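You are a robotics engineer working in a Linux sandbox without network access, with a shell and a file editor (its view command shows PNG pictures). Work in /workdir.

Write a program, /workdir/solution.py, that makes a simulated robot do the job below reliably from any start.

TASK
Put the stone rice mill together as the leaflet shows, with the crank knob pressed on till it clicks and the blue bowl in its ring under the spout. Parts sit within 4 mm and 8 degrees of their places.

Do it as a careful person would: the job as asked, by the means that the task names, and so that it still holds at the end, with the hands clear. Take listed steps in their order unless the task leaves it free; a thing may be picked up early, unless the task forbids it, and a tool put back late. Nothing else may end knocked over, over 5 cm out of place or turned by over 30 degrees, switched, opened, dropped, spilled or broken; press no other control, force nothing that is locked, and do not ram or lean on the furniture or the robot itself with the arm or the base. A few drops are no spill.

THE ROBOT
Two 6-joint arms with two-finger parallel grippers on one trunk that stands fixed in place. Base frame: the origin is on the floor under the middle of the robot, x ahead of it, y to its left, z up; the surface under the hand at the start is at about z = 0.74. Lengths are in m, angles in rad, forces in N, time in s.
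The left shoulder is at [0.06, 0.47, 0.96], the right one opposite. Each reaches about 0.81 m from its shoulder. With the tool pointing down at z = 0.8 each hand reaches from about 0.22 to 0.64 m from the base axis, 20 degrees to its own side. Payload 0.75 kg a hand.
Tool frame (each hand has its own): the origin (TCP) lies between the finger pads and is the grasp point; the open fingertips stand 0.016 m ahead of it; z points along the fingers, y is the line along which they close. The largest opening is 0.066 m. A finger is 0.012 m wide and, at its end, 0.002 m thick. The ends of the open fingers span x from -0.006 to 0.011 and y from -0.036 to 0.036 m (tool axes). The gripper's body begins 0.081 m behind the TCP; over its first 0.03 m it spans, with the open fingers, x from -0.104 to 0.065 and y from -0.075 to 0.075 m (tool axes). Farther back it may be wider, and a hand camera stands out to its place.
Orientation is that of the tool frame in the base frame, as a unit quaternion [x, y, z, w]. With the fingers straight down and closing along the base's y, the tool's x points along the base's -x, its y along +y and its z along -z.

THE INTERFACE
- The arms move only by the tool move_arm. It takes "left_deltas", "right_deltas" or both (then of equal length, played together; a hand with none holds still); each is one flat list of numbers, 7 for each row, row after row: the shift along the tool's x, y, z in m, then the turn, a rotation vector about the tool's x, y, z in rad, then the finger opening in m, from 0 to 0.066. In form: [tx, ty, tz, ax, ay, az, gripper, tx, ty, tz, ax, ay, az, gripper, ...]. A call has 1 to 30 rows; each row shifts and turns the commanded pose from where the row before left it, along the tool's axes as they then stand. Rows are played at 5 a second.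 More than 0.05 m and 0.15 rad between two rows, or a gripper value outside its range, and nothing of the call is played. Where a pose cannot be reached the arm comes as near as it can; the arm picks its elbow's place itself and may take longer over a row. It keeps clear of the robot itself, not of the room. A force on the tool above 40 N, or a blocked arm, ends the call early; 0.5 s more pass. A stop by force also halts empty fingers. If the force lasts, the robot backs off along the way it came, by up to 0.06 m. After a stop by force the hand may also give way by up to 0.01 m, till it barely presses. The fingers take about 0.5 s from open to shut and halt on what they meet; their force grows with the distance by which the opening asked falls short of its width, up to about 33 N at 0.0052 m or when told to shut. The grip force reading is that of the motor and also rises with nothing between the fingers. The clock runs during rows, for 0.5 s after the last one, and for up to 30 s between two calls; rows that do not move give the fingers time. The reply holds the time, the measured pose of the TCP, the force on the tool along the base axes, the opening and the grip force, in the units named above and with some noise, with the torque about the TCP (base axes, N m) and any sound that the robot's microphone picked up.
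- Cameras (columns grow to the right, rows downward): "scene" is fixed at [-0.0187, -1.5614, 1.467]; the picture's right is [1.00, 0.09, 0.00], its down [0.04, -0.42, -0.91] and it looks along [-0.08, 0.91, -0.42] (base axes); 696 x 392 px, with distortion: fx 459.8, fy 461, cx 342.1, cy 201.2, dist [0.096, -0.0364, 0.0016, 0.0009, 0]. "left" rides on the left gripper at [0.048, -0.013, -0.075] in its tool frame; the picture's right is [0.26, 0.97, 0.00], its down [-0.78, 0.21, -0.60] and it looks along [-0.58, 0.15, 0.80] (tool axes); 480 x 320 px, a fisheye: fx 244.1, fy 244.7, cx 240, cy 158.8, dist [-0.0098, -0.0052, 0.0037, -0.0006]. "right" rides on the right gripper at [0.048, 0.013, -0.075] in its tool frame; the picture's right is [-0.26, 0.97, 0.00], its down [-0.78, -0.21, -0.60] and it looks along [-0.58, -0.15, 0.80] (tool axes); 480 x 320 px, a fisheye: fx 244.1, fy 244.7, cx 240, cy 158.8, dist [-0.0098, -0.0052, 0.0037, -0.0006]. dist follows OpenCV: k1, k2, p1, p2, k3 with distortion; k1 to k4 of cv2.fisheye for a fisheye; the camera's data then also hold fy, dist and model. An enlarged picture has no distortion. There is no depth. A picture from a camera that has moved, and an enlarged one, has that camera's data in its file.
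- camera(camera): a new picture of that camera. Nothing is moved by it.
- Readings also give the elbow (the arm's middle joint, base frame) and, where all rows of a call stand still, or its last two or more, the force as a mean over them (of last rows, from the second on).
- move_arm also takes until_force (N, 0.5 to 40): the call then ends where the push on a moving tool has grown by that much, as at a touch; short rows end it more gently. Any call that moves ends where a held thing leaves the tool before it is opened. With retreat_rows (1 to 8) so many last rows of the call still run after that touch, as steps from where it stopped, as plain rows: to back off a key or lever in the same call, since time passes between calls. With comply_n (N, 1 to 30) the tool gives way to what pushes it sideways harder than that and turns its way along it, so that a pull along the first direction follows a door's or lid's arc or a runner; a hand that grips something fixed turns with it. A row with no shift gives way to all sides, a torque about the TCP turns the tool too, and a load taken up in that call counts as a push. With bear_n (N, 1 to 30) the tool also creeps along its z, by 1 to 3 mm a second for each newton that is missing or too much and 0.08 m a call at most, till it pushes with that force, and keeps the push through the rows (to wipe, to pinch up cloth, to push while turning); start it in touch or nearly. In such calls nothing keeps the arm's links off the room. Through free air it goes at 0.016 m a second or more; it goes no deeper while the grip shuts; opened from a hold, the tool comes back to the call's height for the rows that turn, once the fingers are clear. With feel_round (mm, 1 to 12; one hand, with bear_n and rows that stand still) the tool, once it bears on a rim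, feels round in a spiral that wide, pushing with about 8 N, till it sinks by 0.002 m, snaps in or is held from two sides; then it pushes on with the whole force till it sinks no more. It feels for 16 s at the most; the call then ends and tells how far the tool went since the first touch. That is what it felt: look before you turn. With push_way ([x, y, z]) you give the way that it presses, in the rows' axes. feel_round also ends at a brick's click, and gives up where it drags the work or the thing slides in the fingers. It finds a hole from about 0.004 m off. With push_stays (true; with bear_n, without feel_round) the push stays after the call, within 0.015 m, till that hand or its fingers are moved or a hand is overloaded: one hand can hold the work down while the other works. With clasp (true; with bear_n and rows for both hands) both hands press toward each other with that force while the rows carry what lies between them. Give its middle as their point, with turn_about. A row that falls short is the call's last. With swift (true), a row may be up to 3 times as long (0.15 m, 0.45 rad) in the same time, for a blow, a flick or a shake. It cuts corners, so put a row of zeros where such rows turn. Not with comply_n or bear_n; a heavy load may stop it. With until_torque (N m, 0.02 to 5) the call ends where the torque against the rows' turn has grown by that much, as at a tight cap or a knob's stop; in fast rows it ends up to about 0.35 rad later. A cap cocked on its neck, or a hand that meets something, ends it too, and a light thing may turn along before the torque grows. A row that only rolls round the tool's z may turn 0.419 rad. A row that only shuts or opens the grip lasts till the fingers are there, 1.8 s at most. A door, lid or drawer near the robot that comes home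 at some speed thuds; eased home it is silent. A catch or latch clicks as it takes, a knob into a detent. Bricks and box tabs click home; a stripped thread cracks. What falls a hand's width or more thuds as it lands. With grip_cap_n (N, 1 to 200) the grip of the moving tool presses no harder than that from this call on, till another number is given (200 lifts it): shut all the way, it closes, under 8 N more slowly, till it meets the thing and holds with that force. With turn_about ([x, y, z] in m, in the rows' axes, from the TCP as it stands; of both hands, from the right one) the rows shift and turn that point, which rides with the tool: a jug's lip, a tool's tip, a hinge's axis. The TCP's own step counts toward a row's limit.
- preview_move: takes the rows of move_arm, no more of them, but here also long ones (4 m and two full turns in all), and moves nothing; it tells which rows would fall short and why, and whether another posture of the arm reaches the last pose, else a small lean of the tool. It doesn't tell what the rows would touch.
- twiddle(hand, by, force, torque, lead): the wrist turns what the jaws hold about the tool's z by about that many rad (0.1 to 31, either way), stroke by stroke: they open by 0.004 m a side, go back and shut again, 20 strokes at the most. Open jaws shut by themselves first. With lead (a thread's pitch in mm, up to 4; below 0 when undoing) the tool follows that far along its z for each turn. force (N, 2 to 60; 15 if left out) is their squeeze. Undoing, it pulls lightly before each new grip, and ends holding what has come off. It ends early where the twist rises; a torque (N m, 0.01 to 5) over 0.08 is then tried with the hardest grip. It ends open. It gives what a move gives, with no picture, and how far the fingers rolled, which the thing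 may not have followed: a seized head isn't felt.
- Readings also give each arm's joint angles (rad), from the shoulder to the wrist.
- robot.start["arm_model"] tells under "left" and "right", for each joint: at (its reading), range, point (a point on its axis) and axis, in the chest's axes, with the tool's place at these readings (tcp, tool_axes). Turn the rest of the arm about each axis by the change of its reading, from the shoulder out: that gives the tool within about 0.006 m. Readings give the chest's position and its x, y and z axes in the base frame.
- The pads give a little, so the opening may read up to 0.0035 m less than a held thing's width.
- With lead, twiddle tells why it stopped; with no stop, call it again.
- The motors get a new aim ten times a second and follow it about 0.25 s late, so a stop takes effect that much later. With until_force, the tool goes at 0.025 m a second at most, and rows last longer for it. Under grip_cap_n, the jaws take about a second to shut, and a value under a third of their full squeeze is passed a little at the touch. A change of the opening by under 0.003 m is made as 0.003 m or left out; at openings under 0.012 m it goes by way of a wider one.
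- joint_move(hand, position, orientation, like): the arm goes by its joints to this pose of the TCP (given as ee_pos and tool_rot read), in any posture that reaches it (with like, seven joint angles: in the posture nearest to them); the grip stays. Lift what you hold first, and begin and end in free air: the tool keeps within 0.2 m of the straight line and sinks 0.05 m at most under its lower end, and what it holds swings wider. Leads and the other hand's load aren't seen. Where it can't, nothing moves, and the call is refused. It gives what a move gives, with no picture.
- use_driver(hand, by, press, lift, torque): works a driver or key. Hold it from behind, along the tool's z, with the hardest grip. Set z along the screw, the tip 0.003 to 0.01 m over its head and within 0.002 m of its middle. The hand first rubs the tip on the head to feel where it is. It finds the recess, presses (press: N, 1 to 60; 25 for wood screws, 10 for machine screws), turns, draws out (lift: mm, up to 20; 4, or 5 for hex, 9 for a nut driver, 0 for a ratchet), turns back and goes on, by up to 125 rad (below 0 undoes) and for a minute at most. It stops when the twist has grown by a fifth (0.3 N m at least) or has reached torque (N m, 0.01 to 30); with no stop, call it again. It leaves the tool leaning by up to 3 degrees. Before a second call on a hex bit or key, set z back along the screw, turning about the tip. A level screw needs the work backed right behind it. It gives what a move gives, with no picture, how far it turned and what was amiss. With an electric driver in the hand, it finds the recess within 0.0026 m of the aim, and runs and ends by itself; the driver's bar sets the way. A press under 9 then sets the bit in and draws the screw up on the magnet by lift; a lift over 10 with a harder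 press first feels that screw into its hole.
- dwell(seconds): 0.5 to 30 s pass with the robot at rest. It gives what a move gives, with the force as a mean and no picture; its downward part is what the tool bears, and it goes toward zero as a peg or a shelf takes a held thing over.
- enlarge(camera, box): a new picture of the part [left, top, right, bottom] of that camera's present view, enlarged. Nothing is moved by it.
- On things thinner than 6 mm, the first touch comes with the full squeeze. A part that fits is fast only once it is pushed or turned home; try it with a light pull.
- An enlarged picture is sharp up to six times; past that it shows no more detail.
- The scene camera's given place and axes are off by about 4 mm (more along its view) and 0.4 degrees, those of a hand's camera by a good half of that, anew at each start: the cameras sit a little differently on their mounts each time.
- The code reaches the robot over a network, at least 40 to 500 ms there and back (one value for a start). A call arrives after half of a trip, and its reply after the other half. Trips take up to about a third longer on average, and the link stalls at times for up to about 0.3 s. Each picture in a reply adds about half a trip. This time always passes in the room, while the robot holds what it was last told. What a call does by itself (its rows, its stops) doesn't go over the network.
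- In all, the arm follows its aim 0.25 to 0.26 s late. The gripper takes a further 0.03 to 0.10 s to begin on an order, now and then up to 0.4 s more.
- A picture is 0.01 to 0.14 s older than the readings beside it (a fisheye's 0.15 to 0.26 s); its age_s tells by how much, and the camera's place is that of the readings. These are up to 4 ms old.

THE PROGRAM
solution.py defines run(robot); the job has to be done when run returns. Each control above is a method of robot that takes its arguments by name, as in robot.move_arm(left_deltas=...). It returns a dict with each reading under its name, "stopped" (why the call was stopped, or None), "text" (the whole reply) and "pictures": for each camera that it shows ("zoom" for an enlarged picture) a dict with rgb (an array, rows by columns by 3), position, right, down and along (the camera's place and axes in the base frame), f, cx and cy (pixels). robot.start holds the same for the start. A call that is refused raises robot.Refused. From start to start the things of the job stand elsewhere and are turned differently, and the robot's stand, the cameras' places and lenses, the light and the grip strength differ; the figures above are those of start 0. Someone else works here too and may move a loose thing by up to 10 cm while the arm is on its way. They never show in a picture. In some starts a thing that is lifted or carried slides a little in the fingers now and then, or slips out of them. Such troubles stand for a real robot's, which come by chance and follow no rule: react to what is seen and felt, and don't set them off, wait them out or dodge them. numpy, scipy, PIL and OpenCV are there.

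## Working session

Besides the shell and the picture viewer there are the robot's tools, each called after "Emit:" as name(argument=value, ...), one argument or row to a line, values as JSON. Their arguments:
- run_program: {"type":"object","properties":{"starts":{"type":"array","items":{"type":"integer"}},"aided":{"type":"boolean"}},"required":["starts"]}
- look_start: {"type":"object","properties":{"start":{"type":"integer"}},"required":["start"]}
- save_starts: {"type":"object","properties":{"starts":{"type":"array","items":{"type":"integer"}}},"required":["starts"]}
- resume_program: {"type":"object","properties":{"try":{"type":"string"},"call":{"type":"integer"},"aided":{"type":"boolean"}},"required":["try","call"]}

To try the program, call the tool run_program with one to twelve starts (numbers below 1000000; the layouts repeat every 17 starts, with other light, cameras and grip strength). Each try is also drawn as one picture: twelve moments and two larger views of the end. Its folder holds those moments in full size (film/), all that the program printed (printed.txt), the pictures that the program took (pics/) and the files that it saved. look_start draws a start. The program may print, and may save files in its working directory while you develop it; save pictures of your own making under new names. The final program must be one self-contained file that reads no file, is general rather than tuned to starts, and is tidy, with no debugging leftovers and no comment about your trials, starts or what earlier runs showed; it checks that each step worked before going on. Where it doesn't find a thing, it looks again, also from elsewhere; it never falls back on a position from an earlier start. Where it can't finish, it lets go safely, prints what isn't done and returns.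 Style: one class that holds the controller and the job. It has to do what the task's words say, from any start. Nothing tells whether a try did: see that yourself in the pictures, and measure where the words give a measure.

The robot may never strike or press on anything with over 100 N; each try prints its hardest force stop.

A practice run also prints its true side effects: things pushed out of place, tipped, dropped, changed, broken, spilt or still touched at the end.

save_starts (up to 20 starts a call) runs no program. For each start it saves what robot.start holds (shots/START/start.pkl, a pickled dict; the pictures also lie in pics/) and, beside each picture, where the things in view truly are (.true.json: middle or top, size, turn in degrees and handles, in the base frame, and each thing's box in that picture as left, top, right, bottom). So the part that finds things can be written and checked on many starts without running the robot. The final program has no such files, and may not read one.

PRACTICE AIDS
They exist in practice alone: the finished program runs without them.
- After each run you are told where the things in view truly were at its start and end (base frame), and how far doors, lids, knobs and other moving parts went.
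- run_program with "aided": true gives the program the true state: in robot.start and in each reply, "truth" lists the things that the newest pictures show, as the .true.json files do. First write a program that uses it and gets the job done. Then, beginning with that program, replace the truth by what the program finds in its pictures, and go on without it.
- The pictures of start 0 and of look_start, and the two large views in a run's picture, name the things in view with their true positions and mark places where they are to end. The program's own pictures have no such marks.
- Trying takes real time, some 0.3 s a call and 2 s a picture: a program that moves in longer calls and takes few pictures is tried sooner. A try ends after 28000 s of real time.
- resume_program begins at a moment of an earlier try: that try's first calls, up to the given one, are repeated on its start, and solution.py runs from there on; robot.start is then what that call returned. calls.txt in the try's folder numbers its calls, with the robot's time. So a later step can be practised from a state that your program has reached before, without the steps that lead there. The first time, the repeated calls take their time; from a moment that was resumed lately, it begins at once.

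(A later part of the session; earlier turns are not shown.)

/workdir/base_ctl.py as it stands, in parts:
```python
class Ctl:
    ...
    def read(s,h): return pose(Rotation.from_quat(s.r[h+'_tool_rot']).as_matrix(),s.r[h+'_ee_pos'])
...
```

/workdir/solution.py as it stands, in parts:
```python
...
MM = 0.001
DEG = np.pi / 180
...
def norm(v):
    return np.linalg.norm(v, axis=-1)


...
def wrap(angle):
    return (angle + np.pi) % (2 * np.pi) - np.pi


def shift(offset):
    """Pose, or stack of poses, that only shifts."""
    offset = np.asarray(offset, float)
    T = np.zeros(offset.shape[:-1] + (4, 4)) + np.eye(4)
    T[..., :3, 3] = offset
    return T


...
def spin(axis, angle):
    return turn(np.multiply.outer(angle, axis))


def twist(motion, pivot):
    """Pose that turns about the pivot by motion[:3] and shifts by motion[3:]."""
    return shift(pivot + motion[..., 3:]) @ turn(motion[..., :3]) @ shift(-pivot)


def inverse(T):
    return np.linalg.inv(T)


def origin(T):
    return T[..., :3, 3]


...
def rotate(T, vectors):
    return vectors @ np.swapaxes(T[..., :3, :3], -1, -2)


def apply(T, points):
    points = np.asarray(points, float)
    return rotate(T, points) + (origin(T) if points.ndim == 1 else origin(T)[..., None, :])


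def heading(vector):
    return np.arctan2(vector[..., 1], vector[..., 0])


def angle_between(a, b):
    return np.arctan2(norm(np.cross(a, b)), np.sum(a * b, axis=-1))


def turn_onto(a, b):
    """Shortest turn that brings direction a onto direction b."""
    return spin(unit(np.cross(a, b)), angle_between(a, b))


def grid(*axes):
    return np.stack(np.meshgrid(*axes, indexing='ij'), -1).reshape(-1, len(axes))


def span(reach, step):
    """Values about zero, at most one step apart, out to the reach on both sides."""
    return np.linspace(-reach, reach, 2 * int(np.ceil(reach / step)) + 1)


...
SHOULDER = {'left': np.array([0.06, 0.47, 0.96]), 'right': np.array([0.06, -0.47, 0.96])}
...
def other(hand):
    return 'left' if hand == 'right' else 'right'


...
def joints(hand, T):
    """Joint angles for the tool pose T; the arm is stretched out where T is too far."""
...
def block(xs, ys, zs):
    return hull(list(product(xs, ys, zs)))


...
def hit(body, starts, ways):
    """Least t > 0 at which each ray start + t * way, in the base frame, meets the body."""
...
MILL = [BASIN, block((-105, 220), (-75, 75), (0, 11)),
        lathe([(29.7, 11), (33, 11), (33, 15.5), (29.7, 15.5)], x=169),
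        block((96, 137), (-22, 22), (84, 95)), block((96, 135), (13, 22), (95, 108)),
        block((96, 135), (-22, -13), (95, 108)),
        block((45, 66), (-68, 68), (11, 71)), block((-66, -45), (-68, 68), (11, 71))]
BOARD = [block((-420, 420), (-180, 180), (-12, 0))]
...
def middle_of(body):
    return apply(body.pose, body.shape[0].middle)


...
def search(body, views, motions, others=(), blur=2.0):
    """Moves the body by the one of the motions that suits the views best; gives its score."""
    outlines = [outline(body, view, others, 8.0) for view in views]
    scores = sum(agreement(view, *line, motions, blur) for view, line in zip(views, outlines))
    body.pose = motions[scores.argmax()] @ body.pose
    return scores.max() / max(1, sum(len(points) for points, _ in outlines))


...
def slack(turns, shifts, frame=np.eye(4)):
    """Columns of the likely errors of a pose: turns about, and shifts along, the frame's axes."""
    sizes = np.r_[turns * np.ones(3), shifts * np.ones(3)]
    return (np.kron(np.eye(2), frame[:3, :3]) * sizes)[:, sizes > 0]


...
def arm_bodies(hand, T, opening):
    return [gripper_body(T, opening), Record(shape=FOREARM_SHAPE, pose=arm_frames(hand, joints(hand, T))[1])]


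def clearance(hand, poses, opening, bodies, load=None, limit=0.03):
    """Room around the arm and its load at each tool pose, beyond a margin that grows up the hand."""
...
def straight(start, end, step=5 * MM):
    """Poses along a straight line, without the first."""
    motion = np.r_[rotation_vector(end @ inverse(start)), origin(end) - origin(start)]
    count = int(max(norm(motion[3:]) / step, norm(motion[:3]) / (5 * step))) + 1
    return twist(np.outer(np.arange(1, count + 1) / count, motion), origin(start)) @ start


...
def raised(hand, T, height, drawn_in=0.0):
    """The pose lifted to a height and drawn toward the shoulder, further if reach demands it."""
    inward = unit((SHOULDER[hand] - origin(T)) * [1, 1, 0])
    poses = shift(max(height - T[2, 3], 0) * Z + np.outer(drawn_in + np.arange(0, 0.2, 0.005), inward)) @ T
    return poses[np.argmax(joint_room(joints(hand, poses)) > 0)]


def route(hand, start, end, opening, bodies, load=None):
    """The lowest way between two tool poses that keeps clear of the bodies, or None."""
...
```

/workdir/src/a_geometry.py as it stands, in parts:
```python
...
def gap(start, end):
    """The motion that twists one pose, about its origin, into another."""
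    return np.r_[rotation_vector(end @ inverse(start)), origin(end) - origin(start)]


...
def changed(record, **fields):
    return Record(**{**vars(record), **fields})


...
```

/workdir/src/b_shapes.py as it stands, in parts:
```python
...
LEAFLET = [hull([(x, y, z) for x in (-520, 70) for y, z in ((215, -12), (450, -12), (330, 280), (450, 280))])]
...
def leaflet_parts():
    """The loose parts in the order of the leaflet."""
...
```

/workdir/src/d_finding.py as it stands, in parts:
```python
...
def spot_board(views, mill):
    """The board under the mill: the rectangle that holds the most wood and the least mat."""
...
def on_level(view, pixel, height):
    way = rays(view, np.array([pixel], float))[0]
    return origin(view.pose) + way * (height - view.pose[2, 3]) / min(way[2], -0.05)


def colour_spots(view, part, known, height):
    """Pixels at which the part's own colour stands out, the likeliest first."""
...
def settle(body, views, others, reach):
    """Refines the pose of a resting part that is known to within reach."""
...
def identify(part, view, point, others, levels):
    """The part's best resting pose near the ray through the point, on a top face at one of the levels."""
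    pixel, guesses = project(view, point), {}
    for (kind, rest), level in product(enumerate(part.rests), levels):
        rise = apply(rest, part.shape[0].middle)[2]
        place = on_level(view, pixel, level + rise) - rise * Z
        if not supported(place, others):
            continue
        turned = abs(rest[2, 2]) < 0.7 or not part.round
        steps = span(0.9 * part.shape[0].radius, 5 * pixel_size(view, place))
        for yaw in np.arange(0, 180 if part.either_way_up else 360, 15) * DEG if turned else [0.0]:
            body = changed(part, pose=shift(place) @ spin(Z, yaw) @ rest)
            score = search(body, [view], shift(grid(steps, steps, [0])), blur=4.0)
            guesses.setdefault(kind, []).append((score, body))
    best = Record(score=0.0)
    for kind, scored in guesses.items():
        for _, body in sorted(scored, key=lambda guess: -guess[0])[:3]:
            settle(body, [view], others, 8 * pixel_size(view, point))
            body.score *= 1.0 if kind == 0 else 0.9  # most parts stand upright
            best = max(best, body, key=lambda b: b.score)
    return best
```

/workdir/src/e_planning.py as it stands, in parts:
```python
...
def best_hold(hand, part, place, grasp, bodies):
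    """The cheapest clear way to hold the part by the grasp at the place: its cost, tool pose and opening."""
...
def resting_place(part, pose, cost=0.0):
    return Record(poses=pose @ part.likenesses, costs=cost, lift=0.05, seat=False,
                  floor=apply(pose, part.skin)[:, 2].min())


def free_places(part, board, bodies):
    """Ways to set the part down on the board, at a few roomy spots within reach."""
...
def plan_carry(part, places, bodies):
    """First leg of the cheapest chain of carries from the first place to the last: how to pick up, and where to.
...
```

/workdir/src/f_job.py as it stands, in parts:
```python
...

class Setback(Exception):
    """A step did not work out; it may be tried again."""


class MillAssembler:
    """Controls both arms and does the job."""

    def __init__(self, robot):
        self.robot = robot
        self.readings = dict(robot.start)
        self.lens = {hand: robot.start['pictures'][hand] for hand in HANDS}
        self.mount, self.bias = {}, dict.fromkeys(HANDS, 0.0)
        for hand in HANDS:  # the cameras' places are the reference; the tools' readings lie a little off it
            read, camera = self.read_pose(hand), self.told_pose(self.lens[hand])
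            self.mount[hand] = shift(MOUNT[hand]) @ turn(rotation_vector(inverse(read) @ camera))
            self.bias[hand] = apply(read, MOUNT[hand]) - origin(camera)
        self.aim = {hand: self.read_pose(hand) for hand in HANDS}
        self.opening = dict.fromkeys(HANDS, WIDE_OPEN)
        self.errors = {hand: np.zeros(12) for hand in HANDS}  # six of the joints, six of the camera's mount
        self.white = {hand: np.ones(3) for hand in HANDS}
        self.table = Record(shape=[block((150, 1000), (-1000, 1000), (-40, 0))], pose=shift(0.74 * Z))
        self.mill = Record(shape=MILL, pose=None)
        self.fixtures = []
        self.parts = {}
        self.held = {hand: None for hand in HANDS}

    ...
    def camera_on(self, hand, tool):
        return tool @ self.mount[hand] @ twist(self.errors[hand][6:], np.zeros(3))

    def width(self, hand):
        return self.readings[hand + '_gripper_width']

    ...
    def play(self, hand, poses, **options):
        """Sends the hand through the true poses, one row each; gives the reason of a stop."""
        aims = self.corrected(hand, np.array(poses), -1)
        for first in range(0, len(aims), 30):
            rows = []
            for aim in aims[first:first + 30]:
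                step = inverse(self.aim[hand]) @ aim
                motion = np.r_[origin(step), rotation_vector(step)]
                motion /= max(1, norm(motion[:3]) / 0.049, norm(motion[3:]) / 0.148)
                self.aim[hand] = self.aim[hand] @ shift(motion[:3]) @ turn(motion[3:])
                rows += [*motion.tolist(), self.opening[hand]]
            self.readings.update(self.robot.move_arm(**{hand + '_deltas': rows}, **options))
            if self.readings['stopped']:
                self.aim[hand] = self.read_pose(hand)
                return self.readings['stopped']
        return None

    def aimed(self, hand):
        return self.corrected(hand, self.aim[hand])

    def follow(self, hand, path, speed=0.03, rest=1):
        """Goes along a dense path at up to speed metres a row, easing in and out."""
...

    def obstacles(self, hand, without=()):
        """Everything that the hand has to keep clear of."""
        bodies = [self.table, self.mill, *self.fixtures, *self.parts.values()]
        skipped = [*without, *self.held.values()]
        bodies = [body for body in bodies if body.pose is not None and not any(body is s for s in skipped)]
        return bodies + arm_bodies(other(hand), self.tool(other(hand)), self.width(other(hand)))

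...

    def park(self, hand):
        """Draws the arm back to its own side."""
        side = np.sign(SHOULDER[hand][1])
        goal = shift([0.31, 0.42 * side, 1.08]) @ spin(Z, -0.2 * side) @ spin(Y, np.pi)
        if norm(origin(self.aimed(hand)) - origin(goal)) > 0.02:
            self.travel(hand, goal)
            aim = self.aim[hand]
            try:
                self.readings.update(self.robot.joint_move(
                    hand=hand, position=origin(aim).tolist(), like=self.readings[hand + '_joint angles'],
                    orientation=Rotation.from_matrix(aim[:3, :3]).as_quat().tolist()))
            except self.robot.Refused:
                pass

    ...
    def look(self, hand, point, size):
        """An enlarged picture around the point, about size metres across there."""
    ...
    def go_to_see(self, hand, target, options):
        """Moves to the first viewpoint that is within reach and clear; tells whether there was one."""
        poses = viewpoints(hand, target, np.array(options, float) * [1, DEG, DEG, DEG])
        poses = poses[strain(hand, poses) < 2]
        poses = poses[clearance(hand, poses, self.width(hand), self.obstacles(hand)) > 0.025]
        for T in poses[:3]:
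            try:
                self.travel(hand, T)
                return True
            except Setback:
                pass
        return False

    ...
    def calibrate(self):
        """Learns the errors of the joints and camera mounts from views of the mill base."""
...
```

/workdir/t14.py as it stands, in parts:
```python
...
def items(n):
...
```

```bash
cd /workdir; python3 - <<'E'
s=open('src/f_job.py').read()
s=s.replace('''class Setback(Exception):
    """A step did not work out; it may be tried again."""


''','')
s=s.replace("Setback","RuntimeError")
s=s.replace('''    """Controls both arms and does the job."""''','''    """Controls both arms and does the job. A step that does not work out raises RuntimeError."""''')
s=s.replace('''        self.fixtures = []
        self.parts = {}
''','''        self.board = Record(shape=BOARD, pose=None)
        self.leaflet = Record(shape=LEAFLET, pose=None)
        self.parts = {part.name: part for part in leaflet_parts()}
''')
s=s.replace('''        self.errors = {hand: np.zeros(12)''','''        self.lead = {hand: np.zeros(6) for hand in HANDS}  # how far the aim must lie off the pose that is wanted
        self.errors = {hand: np.zeros(12)''')
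s=s.replace('''                motion /= max(1, norm(motion[:3]) / 0.049, norm(motion[3:]) / 0.148)
''','''                motion = (motion / max(1, norm(motion[:3]) / 0.049, norm(motion[3:]) / 0.148)).round(6)
''')
a=s.index("    def obstacles(");b=s.index("    def park(")
s=s[:a]+'''    def things(self, *without):
        """Everything on the table whose place is known."""
        bodies = [self.table, self.mill, self.board, self.leaflet, *self.parts.values()]
        skipped = [*without, *self.held.values()]
        return [body for body in bodies if body.pose is not None and not any(body is s for s in skipped)]

    def obstacles(self, hand):
        return self.things() + arm_bodies(other(hand), self.tool(other(hand)), self.width(other(hand)))

    def sag(self, hand):
        """How far the hand hangs below its aim, midway between the bounds that friction sets."""
        return (13 if self.held[hand] is self.parts['stone'] else 5) * MM

    def travel(self, hand, goal):
        part = self.held[hand]
        load = apply(part.in_hand, part.skin) if part else None
        path = route(hand, self.tool(hand), goal, max(self.width(hand), self.opening[hand]), self.obstacles(hand), load)
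        if path is None:
            raise RuntimeError(f'the {hand} arm has no clear way')
        self.follow(hand, shift(self.sag(hand) * Z) @ path, 0.03 if part else 0.04)
        self.lead[hand] = gap(self.tool(hand), self.aimed(hand))

    def step_to(self, hand, wanted, gains=0.8):
        """One small move, after which the readings correct the lead; gives the error left."""
        stopped = self.play(hand, [twist(self.lead[hand], origin(wanted)) @ wanted])
        if stopped:
            raise RuntimeError(f'the {hand} arm was stopped: {stopped}')
        error = gap(self.tool(hand), wanted)
        self.lead[hand] = self.lead[hand] + gains * error
        return error

    def lower(self, hand, goal):
        """Comes down to the pose in ever shorter steps, which keeps the joints sliding and the hand on its line."""
        start = self.tool(hand)
        offset = gap(goal, start)
        height = offset[5]
        while height > 0:
            height = max(0.0, height - np.clip(0.25 * height, 2.5 * MM, 10 * MM))
            aside = offset * max(0.0, 2.5 * height / offset[5] - 1.5)
            self.step_to(hand, twist(np.r_[aside[:5], height], origin(goal)) @ goal)
            if self.lead[hand][5] < self.sag(hand) - 24 * MM:
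                raise RuntimeError(f'the {hand} hand met something on its way down')

    def rise(self, hand, height):
        """Goes straight up by at least the height."""
        start = twist(self.lead[hand] * [1, 1, 1, 1, 1, 0], origin(self.tool(hand))) @ self.tool(hand)
        start = shift(self.sag(hand) * Z) @ start
        self.follow(hand, straight(start, raised(hand, start, start[2, 3] + height + 10 * MM)), 0.012)

    def set_fingers(self, hand, opening):
        self.opening[hand] = opening
        self.play(hand, [self.aimed(hand)])

'''+s[b:]
s=s.replace("if norm(origin(self.aimed(hand)) - origin(goal)) > 0.02:","if norm(origin(self.tool(hand)) - origin(goal)) > 0.03:")
s=s.replace('''        poses = poses[clearance(hand, poses, self.width(hand), self.obstacles(hand)) > 0.025]
        for T in poses[:3]:
''','''        poses = poses[clearance(hand, poses, self.width(hand), self.obstacles(hand)) > 0.025]
        eyes = origin(self.camera_on(hand, poses))
        screens = arm_bodies(other(hand), self.tool(other(hand)), self.width(other(hand)))
        poses = poses[np.min([hit(body, eyes, target - eyes) for body in screens], axis=0) > 0.9]
        for T in poses[:3]:
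''')
s+='''
    # ---- finding

    def visit(self, hand, target):
        """Takes a hand's camera to where it has a wide view of the target."""
        self.park(other(hand))
        return self.go_to_see(hand, target, [(d, 0, e, 0) for e in (65, 55, 45, 35) for d in (0.36, 0.42)])

    def find_board(self):
        """Finds the board from views of both its ends; the leaflet stands behind it."""
        views = []
        for hand in HANDS[::-1]:
            for x, y in ((0.58, 0.36), (0.38, 0.33)):
                target = np.array([x, self.mill.pose[1, 3] + y * np.sign(SHOULDER[hand][1]), self.mill.pose[2, 3]])
                if self.visit(hand, target):
                    views.append(self.look(hand, target, 0.55))
        self.board.pose = self.leaflet.pose = spot_board(views, self.mill).pose

    def levels(self):
        """Heights of the top faces on which a part may rest."""
        return self.mill.pose[2, 3] + np.array([-12, 0, 11, 98, 112, 150]) * MM

    def scan(self, hand, target, size):
        """Looks around the target for the parts that are not well known, and closely at each likely spot."""
        wide, height = self.look(hand, target, size), self.mill.pose[2, 3]
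        for part in sorted(self.parts.values(), key=lambda part: -part.radius):
            if part.score > SURE:
                continue
            known = [body for body in self.parts.values() if body.score > SURE] + [self.mill]
            points = [on_level(wide, pixel, height + 0.015) for pixel in colour_spots(wide, part, known, height)]
            points = [p for p in points if (abs(apply(inverse(self.board.pose), p)[:2] - [0, 0.02]) < [0.56, 0.3]).all()]
            for point in points[:3]:
                view = self.look(hand, point, 3 * part.radius + 0.03)
                rivals = [rival for rival in self.parts.values() if rival is part or rival.score <= SURE
                          and rival.colours == part.colours]
                best = max((identify(rival, view, point, self.things(*rivals), self.levels()) for rival in rivals),
                           key=lambda body: body.score)
                if best.score > max(PLAUSIBLE, self.parts[best.name].score):
                    self.parts[best.name].pose, self.parts[best.name].score = best.pose, best.score
                if part.score > SURE:
                    break

    def survey(self):
        """Looks from one place after another until all loose parts are found."""
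        stations = [(hand, x, y * np.sign(SHOULDER[hand][1]))
                    for places in (((-0.08, 0.28), (0.1, 0.3), (-0.12, 0.06)), ((-0.14, 0.42), (0.1, 0.46), (0.14, 0.1)),
                                   ((-0.2, 0.2), (0.0, 0.15), (-0.1, -0.15), (0.2, 0.3)))
                    for hand in HANDS for x, y in places]
        for number, (hand, x, y) in enumerate(stations):
            if all(part.score > (SURE if number < 12 else PLAUSIBLE) for part in self.parts.values()):
                break
            target = origin(self.board.pose) + [x, y, 0]
            if self.visit(hand, target):
                self.scan(hand, target, 0.5)
        for part in self.parts.values():
            if part.pose is None:
                raise RuntimeError(f'the {part.name} was not found')
            part.score = 1.0

    def refresh(self, hand, part):
        """Takes a close look at a resting part; searches for it if it is no longer where it was."""
        point = middle_of(part)
        view = self.look(hand, point, 2.4 * part.radius + 0.04)
        body = changed(part)
        settle(body, [view], self.things(part), 10 * MM)
        if body.score < SURE:
            body = identify(part, view, point, self.things(part), self.levels())
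        if body.score > PLAUSIBLE:
            part.pose = body.pose
            return
        part.pose, part.score = None, 0.0
        self.scan(hand, point, 0.4)
        self.survey()

    def sight_load(self, hand, views, *targets):
        """Fits the held part, which may have slid in the fingers, and the bodies that it is to meet."""
        part, tool = self.held[hand], views[0].tool
        part.pose = tool @ part.in_hand
        others = self.things(*(target.source for target in targets))
        for reach in (3 * MM, 12 * MM):
            slides = grid([0], span(5 * reach / 0.2, 2 * DEG), [0], span(reach, 1.5 * MM), [0], span(reach, 1.5 * MM))
            search(part, views, tool @ twist(slides, np.zeros(3)) @ inverse(tool), [*others, *targets], 3.0)
            fit([(part, slack(np.array([1, 3, 1]) * DEG, np.array([2, 1, 2]) * MM, tool)),
                 *((target, target.slack) for target in targets)], views, others)
            if part.match > 0.55:
                break
        part.in_hand = inverse(tool) @ part.pose

    # ---- carrying

    def seat_pose(self, part, parent):
        """Where the part belongs, given its parent; the stone's bar points away from the spout."""
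        return shift(apply(parent.pose, part.mouth) - part.depth * Z) @ spin(Z, heading(-self.mill.pose[:3, 0]))

    def parent(self, part):
        return self.parts.get(part.parent, self.mill)

    def seat_place(self, part):
        yaws = wrap(np.arange(0, 360, 15 if part.round else 5) * DEG)
        return Record(poses=self.seat_pose(part, self.parent(part)) @ spin(Z, yaws), seat=True, floor=0.0,
                      costs=0.0 if part.round else 0.6 * abs(yaws) + 0.8 * (yaws != 0), lift=part.depth + 0.03)

    def plan(self, part):
        """The next leg of the part's way: straight to its seat or, if that is awkward, to a spot on the board."""
        bodies, ends = self.things(part), [resting_place(part, part.pose), self.seat_place(part)]
        leg = plan_carry(part, ends, bodies)
        if leg is None or leg.cost > 2.5 * CARRY_COST:
            leg = plan_carry(part, [ends[0], *free_places(part, self.board, bodies[1:]), ends[1]], bodies)
        if leg is None:
            raise RuntimeError(f'there is no way to carry the {part.name}')
        return leg

    def pick(self, part, hold):
        """Takes the part up; tells whether it was still where the hold expects it."""
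        hand, part.pose = hold.hand, hold.pose
        self.park(other(hand))
        self.opening[hand] = hold.opening
        top = apply(part.pose, part.skin)[:, 2].max()
        self.travel(hand, raised(hand, hold.tool, max(top + 0.03, hold.tool[2, 3] + 0.04)))
        self.refresh(hand, part)
        if (norm(middle_of(part) - apply(hold.pose, part.shape[0].middle)) > 12 * MM
                or angle_between(part.pose[:3, 2], hold.pose[:3, 2]) > 12 * DEG):
            return False
        part.pose = min(part.pose @ part.likenesses, key=lambda pose: norm(gap(pose, hold.pose)[:3]))
        self.lower(hand, part.pose @ inverse(hold.pose) @ hold.tool)
        self.set_fingers(hand, 0.0)
        part.in_hand, self.held[hand] = inverse(self.tool(hand)) @ part.pose, part
        self.check_grip(hand)
        self.rise(hand, 0.03)
        self.check_grip(hand)
        self.sight_load(hand, [self.look(hand, apply(self.tool(hand) @ part.in_hand, part.shape[0].middle),
                                         2.2 * part.radius + 0.02)])
        return True

    def check_grip(self, hand):
        part = self.held[hand]
        if not -5 * MM < self.width(hand) - part.grasps.width < 3 * MM:
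            raise RuntimeError(f'the {part.name} is not rightly in the fingers')

    def load_view(self, hand, camera, points):
        """A picture, by either hand's camera, that shows the held part and the points."""
        part = self.held[hand]
        points = np.r_[apply(self.tool(hand) @ part.in_hand, part.skin), points]
        middle = (points.min(0) + points.max(0)) / 2
        return self.look(camera, middle, 2 * norm(points - middle).max() + 0.02)

    def aligned(self, hand, pose):
        """The tool pose that brings the held part to the pose; a round part is not turned about its axis."""
        part = self.held[hand]
        if part.round:
            now = self.tool(hand) @ part.in_hand
            pose = shift(origin(pose)) @ turn_onto(now[:3, 2], pose[:3, 2]) @ shift(-origin(now)) @ now
        return pose @ inverse(part.in_hand)

    def press_down(self, hand, goal, push):
        """Lowers the held part until the aim lies by the push beyond where it has stopped; gives its height."""
        height = self.tool(hand)[2, 3] - goal[2, 3]
        while True:
            height -= 2 * MM
            beyond = -self.step_to(hand, shift(height * Z) @ goal, 0.0)[5]
            if beyond > push or height < -push - 6 * MM:
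                return height + beyond

    def release(self, hand, opening):
        """Eases the push, lets go and draws the hand up and away."""
        part, tool = self.held[hand], self.tool(hand)
        self.step_to(hand, shift((10 * MM - self.sag(hand) - 2 * MM) * Z) @ tool, 0.0)
        part.pose, self.held[hand] = tool @ part.in_hand, None
        self.set_fingers(hand, opening)
        self.rise(hand, apply(part.pose, part.skin)[:, 2].max() - tool[2, 3] + 0.035)

    def set_down(self, hand, hold):
        """Stands or lays the held part on the board."""
        part = self.held[hand]
        self.travel(hand, shift(0.035 * Z) @ hold.tool)
        self.check_grip(hand)
        self.sight_load(hand, [self.load_view(hand, hand, [origin(hold.pose)])])
        goal = self.aligned(hand, hold.pose)
        self.lower(hand, shift(4 * MM * Z) @ goal)
        self.press_down(hand, goal, 3 * MM)
        self.release(hand, hold.opening)
        part.pose = shift((origin(part.pose) - origin(hold.pose)) * [1, 1, 0]) @ hold.pose

    # ---- fitting

    def watch(self, hand, target):
        """Sets the other hand's camera low beside the target."""
        options = [(d, b, e, 0) for d in (0.24, 0.3, 0.37, 0.44) for e in (25, 35) for b in (0, 20, -20, 40, -40)]
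        return self.go_to_see(other(hand), target, options)

    def sight_seat(self, hand, cameras, pose):
        """Looks at the held part and its parent; gives the pose that the part is to end at."""
        part = self.held[hand]
        parent = self.parent(part)
        mouth = apply(parent.pose, part.mouth)
        around = mouth + grid([-1, 1], [-1, 1], [0]) * (0.045 if parent is self.mill else 0.02)
        target = changed(parent, source=parent, slack=slack([0.3 * DEG, 0.3 * DEG, 1 * DEG], 1 * MM))
        self.sight_load(hand, [self.load_view(hand, camera, around) for camera in cameras], target)
        if min(part.match, target.match) < 0.3:
            raise RuntimeError(f'the {part.name} and its seat could not be lined up')
        return shift(origin(self.seat_pose(part, target)) - origin(pose)) @ pose

    def insert(self, hand, hold):
        """Lines the held part up over its seat, lowers it in and lets go."""
        part = self.held[hand]
        self.travel(hand, shift((part.depth + 0.03) * Z) @ hold.tool)
        self.check_grip(hand)
        cameras = [hand, other(hand)] if self.watch(hand, origin(hold.pose) + part.depth * Z) else [hand]
        goal = self.aligned(hand, self.sight_seat(hand, cameras, hold.pose))
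        self.lower(hand, shift((part.depth + 12 * MM) * Z) @ goal)
        goal = self.aligned(hand, self.sight_seat(hand, cameras, hold.pose))
        self.lower(hand, shift((part.depth + 1 * MM) * Z) @ goal)
        height = self.press_down(hand, goal, 8 * MM)
        self.sight_seat(hand, cameras, hold.pose)
        if height > 2 * MM:
            raise RuntimeError(f'the {part.name} did not go in')
        self.release(hand, hold.opening)
        part.seated = True

    def assemble(self, part):
        while not part.seated:
            leg = self.plan(part)
            hand = leg.hold.hand
            if self.pick(part, leg.hold):
                hold = best_hold(hand, part, leg.place, inverse(leg.hold.pose) @ leg.hold.tool, self.things())
                (self.insert if leg.place.seat else self.set_down)(hand, hold)
'''
s=s.replace("class MillAssembler:","SURE, PLAUSIBLE = 0.48, 0.25  # scores of a part that has been sighted\n\n\nclass MillAssembler:")
open('src/f_job.py','w').write(s)
s=open('src/d_finding.py').read()
s=s.replace("best = Record(score=0.0)","best = changed(part, score=0.0)")
open('src/d_finding.py','w').write(s)
E
cat > hooks.py <<'E'


# ======================= DEV HOOKS =======================
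import pickle, time as _time, traceback, os
_log=open('log.txt','w')
def LOG(*a):
    with np.printoptions(precision=2,suppress=True,linewidth=200): print(*a,file=_log,flush=True)
def pack(v):
    d=dict(vars(v));d['image']=cv2.imencode('.jpg',np.clip(v.image-12+.5,0,255).astype(np.uint8),[cv2.IMWRITE_JPEG_QUALITY,97,cv2.IMWRITE_JPEG_SAMPLING_FACTOR,cv2.IMWRITE_JPEG_SAMPLING_FACTOR_444])[1];d['directions']={};d['colours']=None;return d
DEV=Record(views=[],calls=0,steps=[],depth=0,fits=[],m=None)
class Spy:
    def __init__(s,r): s.r=r;s.start=r.start;s.Refused=r.Refused
    def __getattr__(s,n):
        def call(**k):
            DEV.calls+=1
            out=getattr(s.r,n)(**k)
            if out.get('stopped'): LOG('  STOP',out['stopped'])
            for line in out.get('text','').split('\n'):
                if any(w in line.lower() for w in('sound','click','thud','heard','short','cannot','could not')): LOG('  TEXT',line[:200])
            if 'truth' in out: DEV.truth=out['truth']
            return out
        return call
def lite(b): return Record(name=getattr(b,'name','mill'),pose=b.pose,match=getattr(b,'match',0),seen=getattr(b,'seen',0))
def snapshot(m,tag):
    d={k:v for k,v in vars(m).items() if k not in('robot','lens','readings')}
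    d['parts']={n:{k:getattr(p,k) for k in('pose','score','in_hand','seated')} for n,p in m.parts.items()};d['held']={h:p and p.name for h,p in m.held.items()}
    for k in('table','mill','board','leaflet'): d[k]=d[k].pose
    d['lens']={h:{**{k:l[k] for k in('cx','cy','f')},'rgb':np.zeros((320,480,0))} for h,l in m.lens.items()};d['readings']={k:v for k,v in m.readings.items() if k not in('pictures','truth')}
    pickle.dump(d,open('state_%03d.pkl'%DEV.calls,'wb'));LOG('SNAP',DEV.calls,tag)
def restore(robot,d,calls):
    m=MillAssembler.__new__(MillAssembler);vars(m).update(d);m.robot=robot;DEV.calls=calls
    m.parts={p.name:p for p in leaflet_parts()}
    for n,p in m.parts.items(): vars(p).update(d['parts'][n])
    m.held={h:m.parts.get(n) for h,n in d['held'].items()}
    m.table=Record(shape=[block((150,1000),(-1000,1000),(-40,0))],pose=d['table']);m.mill=Record(shape=MILL,pose=d['mill']);m.board=Record(shape=BOARD,pose=d['board']);m.leaflet=Record(shape=LEAFLET,pose=d['leaflet'])
    return m
def trace(name,before=None,after=None):
    f=getattr(MillAssembler,name)
    def g(m,*a,**k):
        if before: before(m,*a,**k)
        t=_time.process_time()
        try: r=f(m,*a,**k)
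        except RuntimeError as e:
            if not hasattr(e,'told'): e.told=1;LOG('  RAISE',name,e)
            raise
        DEV.cpu=_time.process_time()-t
        if after: after(m,r,*a,**k)
        return r
    setattr(MillAssembler,name,g)
def pstr(p): return '%s %.2f %s t%.0f y%.0f'%(p.name,p.score,(middle_of(p)*1e3).round(1),np.arccos(np.clip(p.pose[2,2],-1,1))/DEG,heading(p.pose[:3,2 if abs(p.pose[2,2])<.7 else 0])/DEG) if p.pose is not None else p.name+' none'
def tstr(T): return '%.0f%s'%(np.arccos(-T[2,2])/DEG,'^' if T[2,0]>.02 else '')
def a_look(m,v,*a): v.call=DEV.calls;DEV.views.append(pack(v))
def a_step(m,e,h,w,*a):
    DEV.steps.append(dict(call=DEV.calls,hand=h,want=w,tool=m.tool(h),aim=m.aimed(h),t=m.readings['time'],force=m.readings[h+'_ft_force'],held=m.held[h] and m.held[h].name))
    R=spin(Z,-heading(origin(w)-SHOULDER[h]));g=gap(m.tool(h),m.aimed(h))
    LOG('    s%d z%.1f err'%(DEV.calls,w[2,3]*1e3),(rotate(R,e[3:])*1e3).round(1),(rotate(R,e[:3])/DEG).round(1),'aim',(rotate(R,g[3:])*1e3).round(1),'F',rotate(R,np.array(m.readings[h+'_ft_force'])).round(0))
_fit=fit
def fit(loose,views,*a,**k):
    _fit(loose,views,*a,**k);DEV.fit=([lite(b) for b,_ in loose],[v.call for v in views if hasattr(v,'call')])
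def b_load(m,h,*a): DEV.ih=m.held[h].in_hand
def a_load(m,r,h,views,*tg):
    p=m.held[h];DEV.fits.append(DEV.fit);g=gap(DEV.ih,p.in_hand)
    LOG('  load#%d %s match %.2f/%d slid'%(len(DEV.fits)-1,p.name,p.match,p.seen),(g[3:]*1e3).round(1),(g[:3]/DEG).round(1),'sd',(np.sqrt(np.diag(p.doubt))[3:]*1e3).round(1),'tilt %.1f'%(np.arccos(min(1,p.pose[2,2]))/DEG),*[x for t in tg for x in('| tgt %.2f/%d'%(t.match,t.seen),((apply(t.pose,p.mouth)-apply(t.source.pose,p.mouth))*1e3).round(1),'rel',((origin(p.pose)-apply(t.pose,p.mouth))*1e3).round(1))],'cpu %.1f'%DEV.cpu)
def a_refresh(m,r,h,p): DEV.fits.append(([lite(p)],[DEV.views[-1]['call']]));LOG('  refresh#%d'%(len(DEV.fits)-1),pstr(p),'cpu %.1f'%DEV.cpu)
_identify=identify
def identify(part,view,*a):
    t=_time.process_time();b=_identify(part,view,*a)
    if b.score>0: DEV.fits.append(([lite(b)],[view.call]));LOG('    identify#%d'%(len(DEV.fits)-1),pstr(b),'cpu %.1f'%(_time.process_time()-t))
    return b
trace('look',None,a_look);trace('step_to',None,a_step);trace('sight_load',b_load,a_load);trace('refresh',None,a_refresh)
trace('calibrate',None,lambda m,r:LOG('calibrated',DEV.calls,origin(m.mill.pose)*1e3,heading(m.mill.pose[:3,0])/DEG,'cpu %.0f'%DEV.cpu))
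trace('find_board',None,lambda m,r:LOG('board',DEV.calls,origin(m.board.pose)*1e3,heading(m.board.pose[:3,0])/DEG,'cpu %.0f'%DEV.cpu))
trace('scan',lambda m,h,t,s:LOG('  scan',DEV.calls,h,t));trace('survey',None,lambda m,r:LOG('surveyed',DEV.calls,'cpu %.0f'%DEV.cpu,*['\n   '+pstr(p) for p in m.parts.values()]))
trace('plan',lambda m,p:snapshot(m,p.name),lambda m,r,p:LOG('PLAN',p.name,r.hold.hand,'cost %.1f'%r.cost,tstr(r.hold.tool),'seat' if r.place.seat else origin(r.place.poses[0]),'t=%.0f cpu %.1f'%(m.readings['time'],DEV.cpu)))
trace('set_fingers',None,lambda m,r,h,o:LOG('  fingers',DEV.calls,'%.1f -> %.1f  %.0fN'%(o*1e3,m.width(h)*1e3,m.readings[h+'_finger_force'])))
trace('press_down',lambda m,*a:LOG('  press'),lambda m,r,*a:LOG('  pressed to',r))
trace('insert',lambda m,h,o:LOG(' insert',DEV.calls,tstr(o.tool),joints(h,o.tool)));trace('set_down',lambda m,h,o:LOG(' set_down',DEV.calls,tstr(o.tool)))
trace('watch',None,lambda m,r,h,t:LOG('  watch',r,'%.2f'%norm(origin(m.camera_on(other(h),m.tool(other(h))))-t)))
for n in('travel','lower','check_grip','sight_seat','pick'): trace(n)
def dump(): pickle.dump(dict(views=DEV.views,steps=DEV.steps,fits=DEV.fits),open('data.pkl','wb'))
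E
cat > exp5.py <<'E'
def run(robot):
    m=MillAssembler(Spy(robot));LOG('can read workdir:',os.path.exists('/workdir/src'),os.getcwd(),os.cpu_count())
    try:
        m.calibrate();m.find_board();m.survey()
        for p in m.parts.values(): m.assemble(p)
    except Exception: LOG(traceback.format_exc())
    snapshot(m,'end');dump()
E
cat src/*.py hooks.py exp5.py > solution.py; python3 -c "import ast;ast.parse(open('solution.py').read())"; python3 -m pyflakes solution.py 2>&1 | head
```

```text
python3.13: No module named pyflakes
```

Emit:
run_program(
  starts=[3,12,6],
)

```text
start 3: the program ran to its end; ended at 202 s after 121 calls; force stops 0; side effects: mill pivot is still touched; mill pivot does not stay where it was left; picture: runs/010_start3/film.png
truly, at the start (base frame, m): mill base middle [0.534, -0.09, 0.808], turned -92.0 degrees; pivot peg middle [0.491, -0.275, 0.775], turned -26.0 degrees; bronze bush middle [0.401, -0.402, 0.761], turned -110.0 degrees; top stone middle [0.499, 0.164, 0.782], turned -11.0 degrees; crank pin middle [0.429, -0.295, 0.797], turned -77.0 degrees; crank grip middle [0.351, 0.154, 0.779], turned 26.0 degrees; rice hopper middle [0.578, -0.344, 0.785], turned -124.0 degrees; small blue bowl middle [0.342, -0.172, 0.773], turned -121.0 degrees; crank knob middle [0.332, 0.227, 0.762], turned -29.0 degrees; mill board middle [0.495, -0.061, 0.753], turned -92.0 degrees
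truly, at the end (base frame, m): mill base middle [0.534, -0.09, 0.808], turned -92.0 degrees; pivot peg middle [0.537, -0.03, 0.885], turned -128.0 degrees; bronze bush middle [0.401, -0.402, 0.761], turned -110.0 degrees; top stone middle [0.499, 0.164, 0.782], turned -11.0 degrees; crank pin middle [0.429, -0.295, 0.797], turned -77.0 degrees; crank grip middle [0.351, 0.154, 0.779], turned 26.0 degrees; rice hopper middle [0.578, -0.344, 0.785], turned -124.0 degrees; small blue bowl middle [0.342, -0.172, 0.773], turned -121.0 degrees; crank knob middle [0.332, 0.227, 0.762], turned -29.0 degrees; mill board middle [0.495, -0.061, 0.753], turned -92.0 degrees; mill leaflet middle [0.879, 0.206, 0.873], turned -98.0 degrees

start 12: the program ran to its end; ended at 260 s after 176 calls; force stops 0; side effects: none; picture: runs/010_start12/film.png
truly, at the start (base frame, m): mill base middle [0.544, -0.107, 0.808], turned -90.0 degrees; pivot peg middle [0.521, -0.371, 0.775], turned 101.0 degrees; bronze bush middle [0.394, -0.113, 0.761], turned 50.0 degrees; top stone middle [0.579, 0.213, 0.782], turned -34.0 degrees; crank pin middle [0.327, -0.363, 0.797], turned 124.0 degrees; crank grip middle [0.424, 0.116, 0.779], turned 86.0 degrees; rice hopper middle [0.677, -0.343, 0.785], turned 106.0 degrees; small blue bowl middle [0.353, -0.25, 0.773], turned 126.0 degrees; crank knob middle [0.437, 0.241, 0.762], turned 150.0 degrees; mill board middle [0.504, -0.079, 0.753], turned -90.0 degrees
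truly, at the end (base frame, m): mill base middle [0.544, -0.107, 0.808], turned -90.0 degrees; pivot peg middle [0.545, -0.049, 0.863], turned 101.0 degrees; bronze bush middle [0.394, -0.113, 0.761], turned 50.0 degrees; top stone middle [0.579, 0.213, 0.782], turned -34.0 degrees; crank pin middle [0.327, -0.363, 0.797], turned 124.0 degrees; crank grip middle [0.424, 0.116, 0.779], turned 86.0 degrees; rice hopper middle [0.677, -0.342, 0.785], turned 106.0 degrees; small blue bowl middle [0.353, -0.25, 0.773], turned 126.0 degrees; crank knob middle [0.437, 0.241, 0.762], turned 150.0 degrees; mill board middle [0.504, -0.079, 0.753], turned -90.0 degrees; mill leaflet middle [0.852, 0.14, 0.873], turned -92.0 degrees

start 6: the program ran to its end; ended at 204 s after 143 calls; force stops 0; side effects: mill bed is still touched; mill pivot is still touched; picture: runs/010_start6/film.png
truly, at the start (base frame, m): mill base middle [0.533, 0.054, 0.808], turned -89.0 degrees; pivot peg middle [0.349, 0.104, 0.775], turned 2.0 degrees; bronze bush middle [0.543, -0.186, 0.761], turned 163.0 degrees; top stone middle [0.562, 0.378, 0.782], turned -98.0 degrees; crank pin middle [0.417, -0.325, 0.797], turned -3.0 degrees; crank grip middle [0.423, 0.376, 0.779], turned 95.0 degrees; rice hopper middle [0.692, -0.184, 0.773], turned 109.0 degrees; small blue bowl middle [0.337, 0.005, 0.773], turned -2.0 degrees; crank knob middle [0.429, 0.435, 0.762], turned -15.0 degrees; mill board middle [0.492, 0.08, 0.753], turned -89.0 degrees
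truly, at the end (base frame, m): mill base middle [0.533, 0.054, 0.808], turned -89.0 degrees; pivot peg middle [0.538, 0.108, 0.887], turned 12.0 degrees; bronze bush middle [0.543, -0.186, 0.761], turned 163.0 degrees; top stone middle [0.562, 0.378, 0.782], turned -98.0 degrees; crank pin middle [0.417, -0.325, 0.797], turned -3.0 degrees; crank grip middle [0.423, 0.375, 0.779], turned 95.0 degrees; rice hopper middle [0.692, -0.184, 0.773], turned 109.0 degrees; small blue bowl middle [0.337, 0.005, 0.773], turned -2.0 degrees; crank knob middle [0.429, 0.435, 0.762], turned -15.0 degrees; mill board middle [0.492, 0.08, 0.753], turned -89.0 degrees; mill leaflet middle [0.891, 0.335, 0.873], turned -100.0 degrees
```

```bash
cd /workdir; cut -c1-190 runs/010_start12/log.txt
```

```text
can read workdir: True /workdir/runs/010_start12 2
calibrated 38 [545.85 -52.35 751.86] -90.04435797931447 cpu 27
board 48 [506.09 -82.7  751.86] -90.06940456337529 cpu 1
  scan 49 left [0.43 0.2  0.75]
    identify#0 stone 0.77 [566.7 220.3 771. ] t0 y-34 cpu 1.2
    identify#1 bowl 0.12 [239.3 330.2 761.1] t0 y0 cpu 0.2
    identify#2 bowl 0.20 [224.2  92.8 761.2] t0 y0 cpu 0.2
    identify#3 bowl 0.22 [236.  211.4 761.3] t0 y0 cpu 0.3
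    identify#4 hopper 0.16 [240.6 334.3 761.2] t76 y-1 cpu 1.2
    identify#5 hopper 0.29 [226.2  97.5 762. ] t73 y-177 cpu 1.1
    identify#6 hopper 0.27 [302.6 181.3 763.9] t75 y173 cpu 1.7
    identify#7 grip 0.79 [426.2 113.6 780.5] t0 y0 cpu 1.5
    identify#8 peg 0.18 [432.2 240.3 775. ] t0 y0 cpu 1.3
    identify#9 knob 0.72 [440.  238.4 763. ] t0 y0 cpu 1.3
  scan 62 left [0.61 0.22 0.75]
  scan 71 left [ 0.39 -0.02  0.75]
    identify#10 bowl 0.14 [223.9 -41.2 761.1] t0 y0 cpu 0.3
    identify#11 bowl 0.02 [281.3 162.7 761.1] t0 y0 cpu 0.2
    identify#12 bowl 0.25 [222.8  51.6 784. ] t0 y0 cpu 0.4
    identify#13 hopper 0.39 [240.4  -8.6 761.8] t76 y5 cpu 1.0
    identify#14 hopper 0.02 [289.4 140.9 761.5] t74 y0 cpu 1.1
    identify#15 hopper 0.20 [229.7  67.7 772.9] t0 y0 cpu 2.1
    identify#16 peg 0.80 [ 523.5 -375.2  774.8] t0 y0 cpu 0.6
    identify#17 bush 0.56 [ 395.5 -115.   761.5] t180 y180 cpu 1.2
  scan 83 right [ 0.43 -0.36  0.75]
    identify#18 bowl 0.61 [ 354.4 -252.4  772.5] t0 y0 cpu 0.4
    identify#19 pin 0.65 [ 328.  -366.3  797.5] t0 y0 cpu 2.0
    identify#20 hopper 0.28 [ 286.  -283.6  762.6] t73 y9 cpu 1.2
    identify#21 hopper 0.21 [ 287.3 -288.7  761.5] t71 y9 cpu 1.6
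    identify#22 hopper 0.31 [ 209.3 -155.1  760.7] t78 y-98 cpu 0.8
  scan 90 right [ 0.61 -0.38  0.75]
    identify#23 hopper 0.32 [ 724.4 -344.6  762.5] t70 y146 cpu 3.2
  scan 93 right [ 0.39 -0.14  0.75]
    identify#24 hopper 0.20 [ 289.7 -333.6  761.7] t77 y-4 cpu 1.1
    identify#25 hopper 0.34 [ 277.9 -247.8  760.4] t77 y-179 cpu 2.8
    identify#26 hopper 0.31 [ 289.9 -150.5  760.7] t78 y-0 cpu 1.3
  scan 100 left [0.37 0.34 0.75]
    identify#27 hopper 0.27 [235.3 251.6 760.2] t72 y17 cpu 1.4
    identify#28 hopper 0.41 [224.5 199.4 761.6] t81 y-5 cpu 1.0
  scan 105 left [0.61 0.38 0.75]
  scan 108 left [0.65 0.02 0.75]
  scan 115 right [ 0.37 -0.5   0.75]
    identify#29 hopper 0.22 [ 827.1 -677.3  761.3] t72 y160 cpu 1.4
    identify#30 hopper 0.33 [ 283.4 -351.   763.6] t74 y-5 cpu 1.5
    identify#31 hopper 0.46 [ 233.6 -414.9  762.1] t74 y90 cpu 1.9
  scan 120 right [ 0.61 -0.54  0.75]
  scan 122 right [ 0.65 -0.18  0.75]
surveyed 124 cpu 46 
   peg 1.00 [ 523.5 -375.2  774.8] t0 y0 
   bush 1.00 [ 395.5 -115.   761.5] t180 y180 
   stone 1.00 [566.7 220.3 771. ] t0 y-34 
   pin 1.00 [ 328.  -366.3  797.5] t0 y0 
   grip 1.00 [426.2 113.6 780.5] t0 y0 
   knob 1.00 [440.  238.4 763. ] t0 y0 
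   hopper 1.00 [ 233.6 -414.9  762.1] t74 y90 
   bowl 1.00 [ 354.4 -252.4  772.5] t0 y0
SNAP 124 peg
PLAN peg right cost 2.5 25 seat t=203 cpu 0.3
  refresh#32 peg 1.00 [ 522.1 -373.6  774.7] t0 y45 cpu 0.2
    s127 z819.7 err [-2.   1.4 -7.1] [ 0.3  0.8 -0.2] aim [3.3 1.5 6.5] F [ 5. -2.  1.]
    s128 z813.7 err [-1.4  0.5 -5.5] [-0.2  1.  -0.1] aim [2.2 1.7 2.4] F [ 2. -0.  4.]
    s129 z809.3 err [ 1.7 -0.4  1. ] [ 0.  -0.3 -0.2] aim [4.2 1.2 4.5] F [-4.  0.  3.]
    s130 z806.0 err [ 0.5 -0.7  0.6] [ 0.  -0.2  0.1] aim [4.3 0.6 5. ] F [-3.  1.  4.]
    s131 z803.5 err [-0.7 -0.7 -1. ] [-0.   0.3 -0. ] aim [ 3.6 -0.   3.8] F [-2. -1.  5.]
    s132 z801.0 err [-1.  -1.1 -1.3] [-0.   0.4 -0.2] aim [ 2.7 -1.   2.7] F [ 0. -1.  3.]
    s133 z798.5 err [ 1.1 -0.6  1.5] [-0.1 -0.3  0. ] aim [ 4.  -1.4  4.5] F [-5.  2.  4.]
    s134 z796.0 err [1.8 0.4 2.1] [-0.  -0.7  0.1] aim [ 5.7 -0.9  6.3] F [-8.  1.  5.]
    s135 z795.9 err [1.4 0.6 1.7] [ 0.1 -0.5 -0.1] aim [ 6.7 -0.4  7.6] F [-3.  0.  2.]
  fingers 136 0.0 -> 14.5  33N
  load#33 peg match 0.89/122 slid [-0.1  0.  -0.2] [ 0.4  0.3 -0.2] sd [0.5 0.5 0.5] tilt 1.2 cpu 0.1
 insert 138 25 [ 0.7   0.82  0.92  0.04  0.96 -0.1 ]
  watch True 0.30
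  load#34 peg match 0.90/111 slid [-0.  -0.4 -0.1] [ 0.1 -0.3 -0.1] sd [0.4 0.3 0.3] tilt 1.0 | tgt 0.77/910 [-0.3  0.   0.7] rel [-2.6 -3.4 24.6] cpu 0.3
    s143 z928.5 err [ 0.9 -0.3 -0.1] [-0.1 -0.7 -0.1] aim [ 6.4  0.7 11.4] F [-18.   1.  -0.]
    s144 z926.0 err [-2.9 -0.6 -2.6] [-0.   0.6  0. ] aim [3.3 0.1 8.8] F [ 5. -1.  4.]
    s145 z923.5 err [-1.5 -0.5 -1.2] [-0.   0.2 -0. ] aim [ 2.4 -0.3  8.1] F [ 6. -0.  4.]
    s146 z921.0 err [ 0.2 -0.5  4. ] [-0.  -0.1 -0. ] aim [ 2.8 -0.7 12.4] F [11.  0.  3.]
    s147 z918.9 err [ 0.3 -0.4  2.1] [ 0.1 -0.2 -0. ] aim [ 3.1 -1.  13.7] F [ 6. -0.  2.]
  load#35 peg match 0.88/104 slid [ 0.3 -0.   0.1] [-0.   0.1  0. ] sd [0.4 0.3 0.4] tilt 0.2 | tgt 0.78/919 [-0.  -0.1  0.7] rel [-0.6  0.3  9.4] cpu 0.3
    s150 z914.3 err [ 0.3  0.1 -1.1] [-0.  -0.  -0.1] aim [ 3.3 -0.8 12.2] F [11.  1.  3.]
    s151 z911.8 err [-0.4  0.1 -3.6] [ 0.   0.  -0.2] aim [ 2.8 -0.8  8.8] F [ 3. -1.  4.]
    s152 z909.3 err [-0.1  0.1 -1.7] [0.  0.1 0.1] aim [ 2.7 -0.6  7.8] F [5. 1. 5.]
    s153 z908.1 err [ 0.2  0.1 -0.9] [0.  0.1 0. ] aim [ 2.9 -0.5  7.3] F [ 5. -1.  5.]
  press
    s154 z907.0 err [0.4 0.2 0.3] [0.  0.1 0. ] aim [ 3.2 -0.4  7.8] F [-2.  0.  4.]
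    s155 z905.0 err [0.1 0.3 0.8] [0.  0.2 0.1] aim [ 3.  -0.2  8.2] F [4. 1. 4.]
    s156 z903.0 err [ 0.2  0.  -0.4] [0.  0.2 0.1] aim [ 3.  -0.5  7. ] F [-1. -1.  5.]
    s157 z901.0 err [ 0.1  0.4 -0.1] [0.  0.2 0.1] aim [ 3.  -0.1  7.3] F [ 5. -0.  4.]
    s158 z899.0 err [-0.1  0.3 -0.2] [-0.   0.2  0.2] aim [ 2.8 -0.2  7.2] F [-1.  0.  3.]
    s159 z897.0 err [ 0.2  0.4 -0.7] [0.  0.3 0.2] aim [ 3.  -0.2  6.7] F [ 4. -0.  5.]
    s160 z895.0 err [-0.1  0.1 -0.9] [-0.   0.2  0.2] aim [ 2.8 -0.5  6.5] F [-1.  0.  6.]
    s161 z893.0 err [ 0.2  0.2 -0.1] [-0.   0.2  0.2] aim [ 3.1 -0.4  7.3] F [5. 0. 4.]
    s162 z891.0 err [ 0.   0.2 -1.3] [-0.   0.2  0.3] aim [ 2.9 -0.4  6.1] F [-1.  0.  3.]
    s163 z889.0 err [-0.1 -0.  -1.9] [-0.   0.3  0.3] aim [ 2.8 -0.6  5.5] F [2. 0. 6.]
    s164 z887.0 err [-0.2  0.2 -1.2] [-0.1  0.2  0.2] aim [ 2.7 -0.4  6.2] F [-0.  1.  4.]
    s165 z885.0 err [-0.2  0.1 -2.9] [-0.1  0.2  0.2] aim [ 2.7 -0.5  4.5] F [ 1. -0.  7.]
    s166 z883.0 err [-0.1 -0.  -2.3] [-0.1  0.2  0.2] aim [ 2.7 -0.6  5.1] F [ 1. -1.  6.]
    s167 z881.0 err [-0.2  0.  -2.5] [-0.1  0.2  0.2] aim [ 2.7 -0.5  4.9] F [ 2. -0.  6.]
    s168 z879.0 err [-0.3  0.1 -3.7] [0.  0.3 0.1] aim [ 2.6 -0.5  3.7] F [ 3. -0.  8.]
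    s169 z877.0 err [-0.6  0.2 -5.5] [-0.   0.5 -0.1] aim [ 2.3 -0.4  1.9] F [ 8. -1. 13.]
    s170 z875.0 err [-0.7  0.1 -7.5] [ 0.   0.6 -0.1] aim [ 2.2 -0.4 -0.1] F [ 5. -0. 13.]
    s171 z873.0 err [-0.8  0.1 -9.5] [ 0.   0.7 -0.1] aim [ 2.  -0.5 -2.1] F [ 3.  0. 15.]
  pressed to -0.0025673922798198114
  load#36 peg match 0.90/43 slid [ 1.1  0.1 -0.6] [-0.1  1.7  0. ] sd [0.4 0.4 0.4] tilt 1.0 | tgt 0.73/850 [0.3 0.  0.4] rel [  0.1  -0.1 -24.2] cpu 0.3
    s174 z885.6 err [0.2 0.  2.9] [-0.1  0.  -0. ] aim [ 3.  -0.5 10.4] F [9. 1. 7.]
  fingers 175 40.0 -> 39.3  0N
SNAP 176 bush
  RAISE plan there is no way to carry the bush
Traceback (most recent call last):
  File "solution.py", line 1441, in run
    for p in m.parts.values(): m.assemble(p)
                               ~~~~~~~~~~^^^
  File "solution.py", line 1352, in assemble
    leg = self.plan(part)
  File "solution.py", line 1398, in g
    try: r=f(m,*a,**k)
           ~^^^^^^^^^^
  File "solution.py", line 1240, in plan
    raise RuntimeError(f'there is no way to carry the {part.name}')
RuntimeError: there is no way to carry the bush

SNAP 176 end
```

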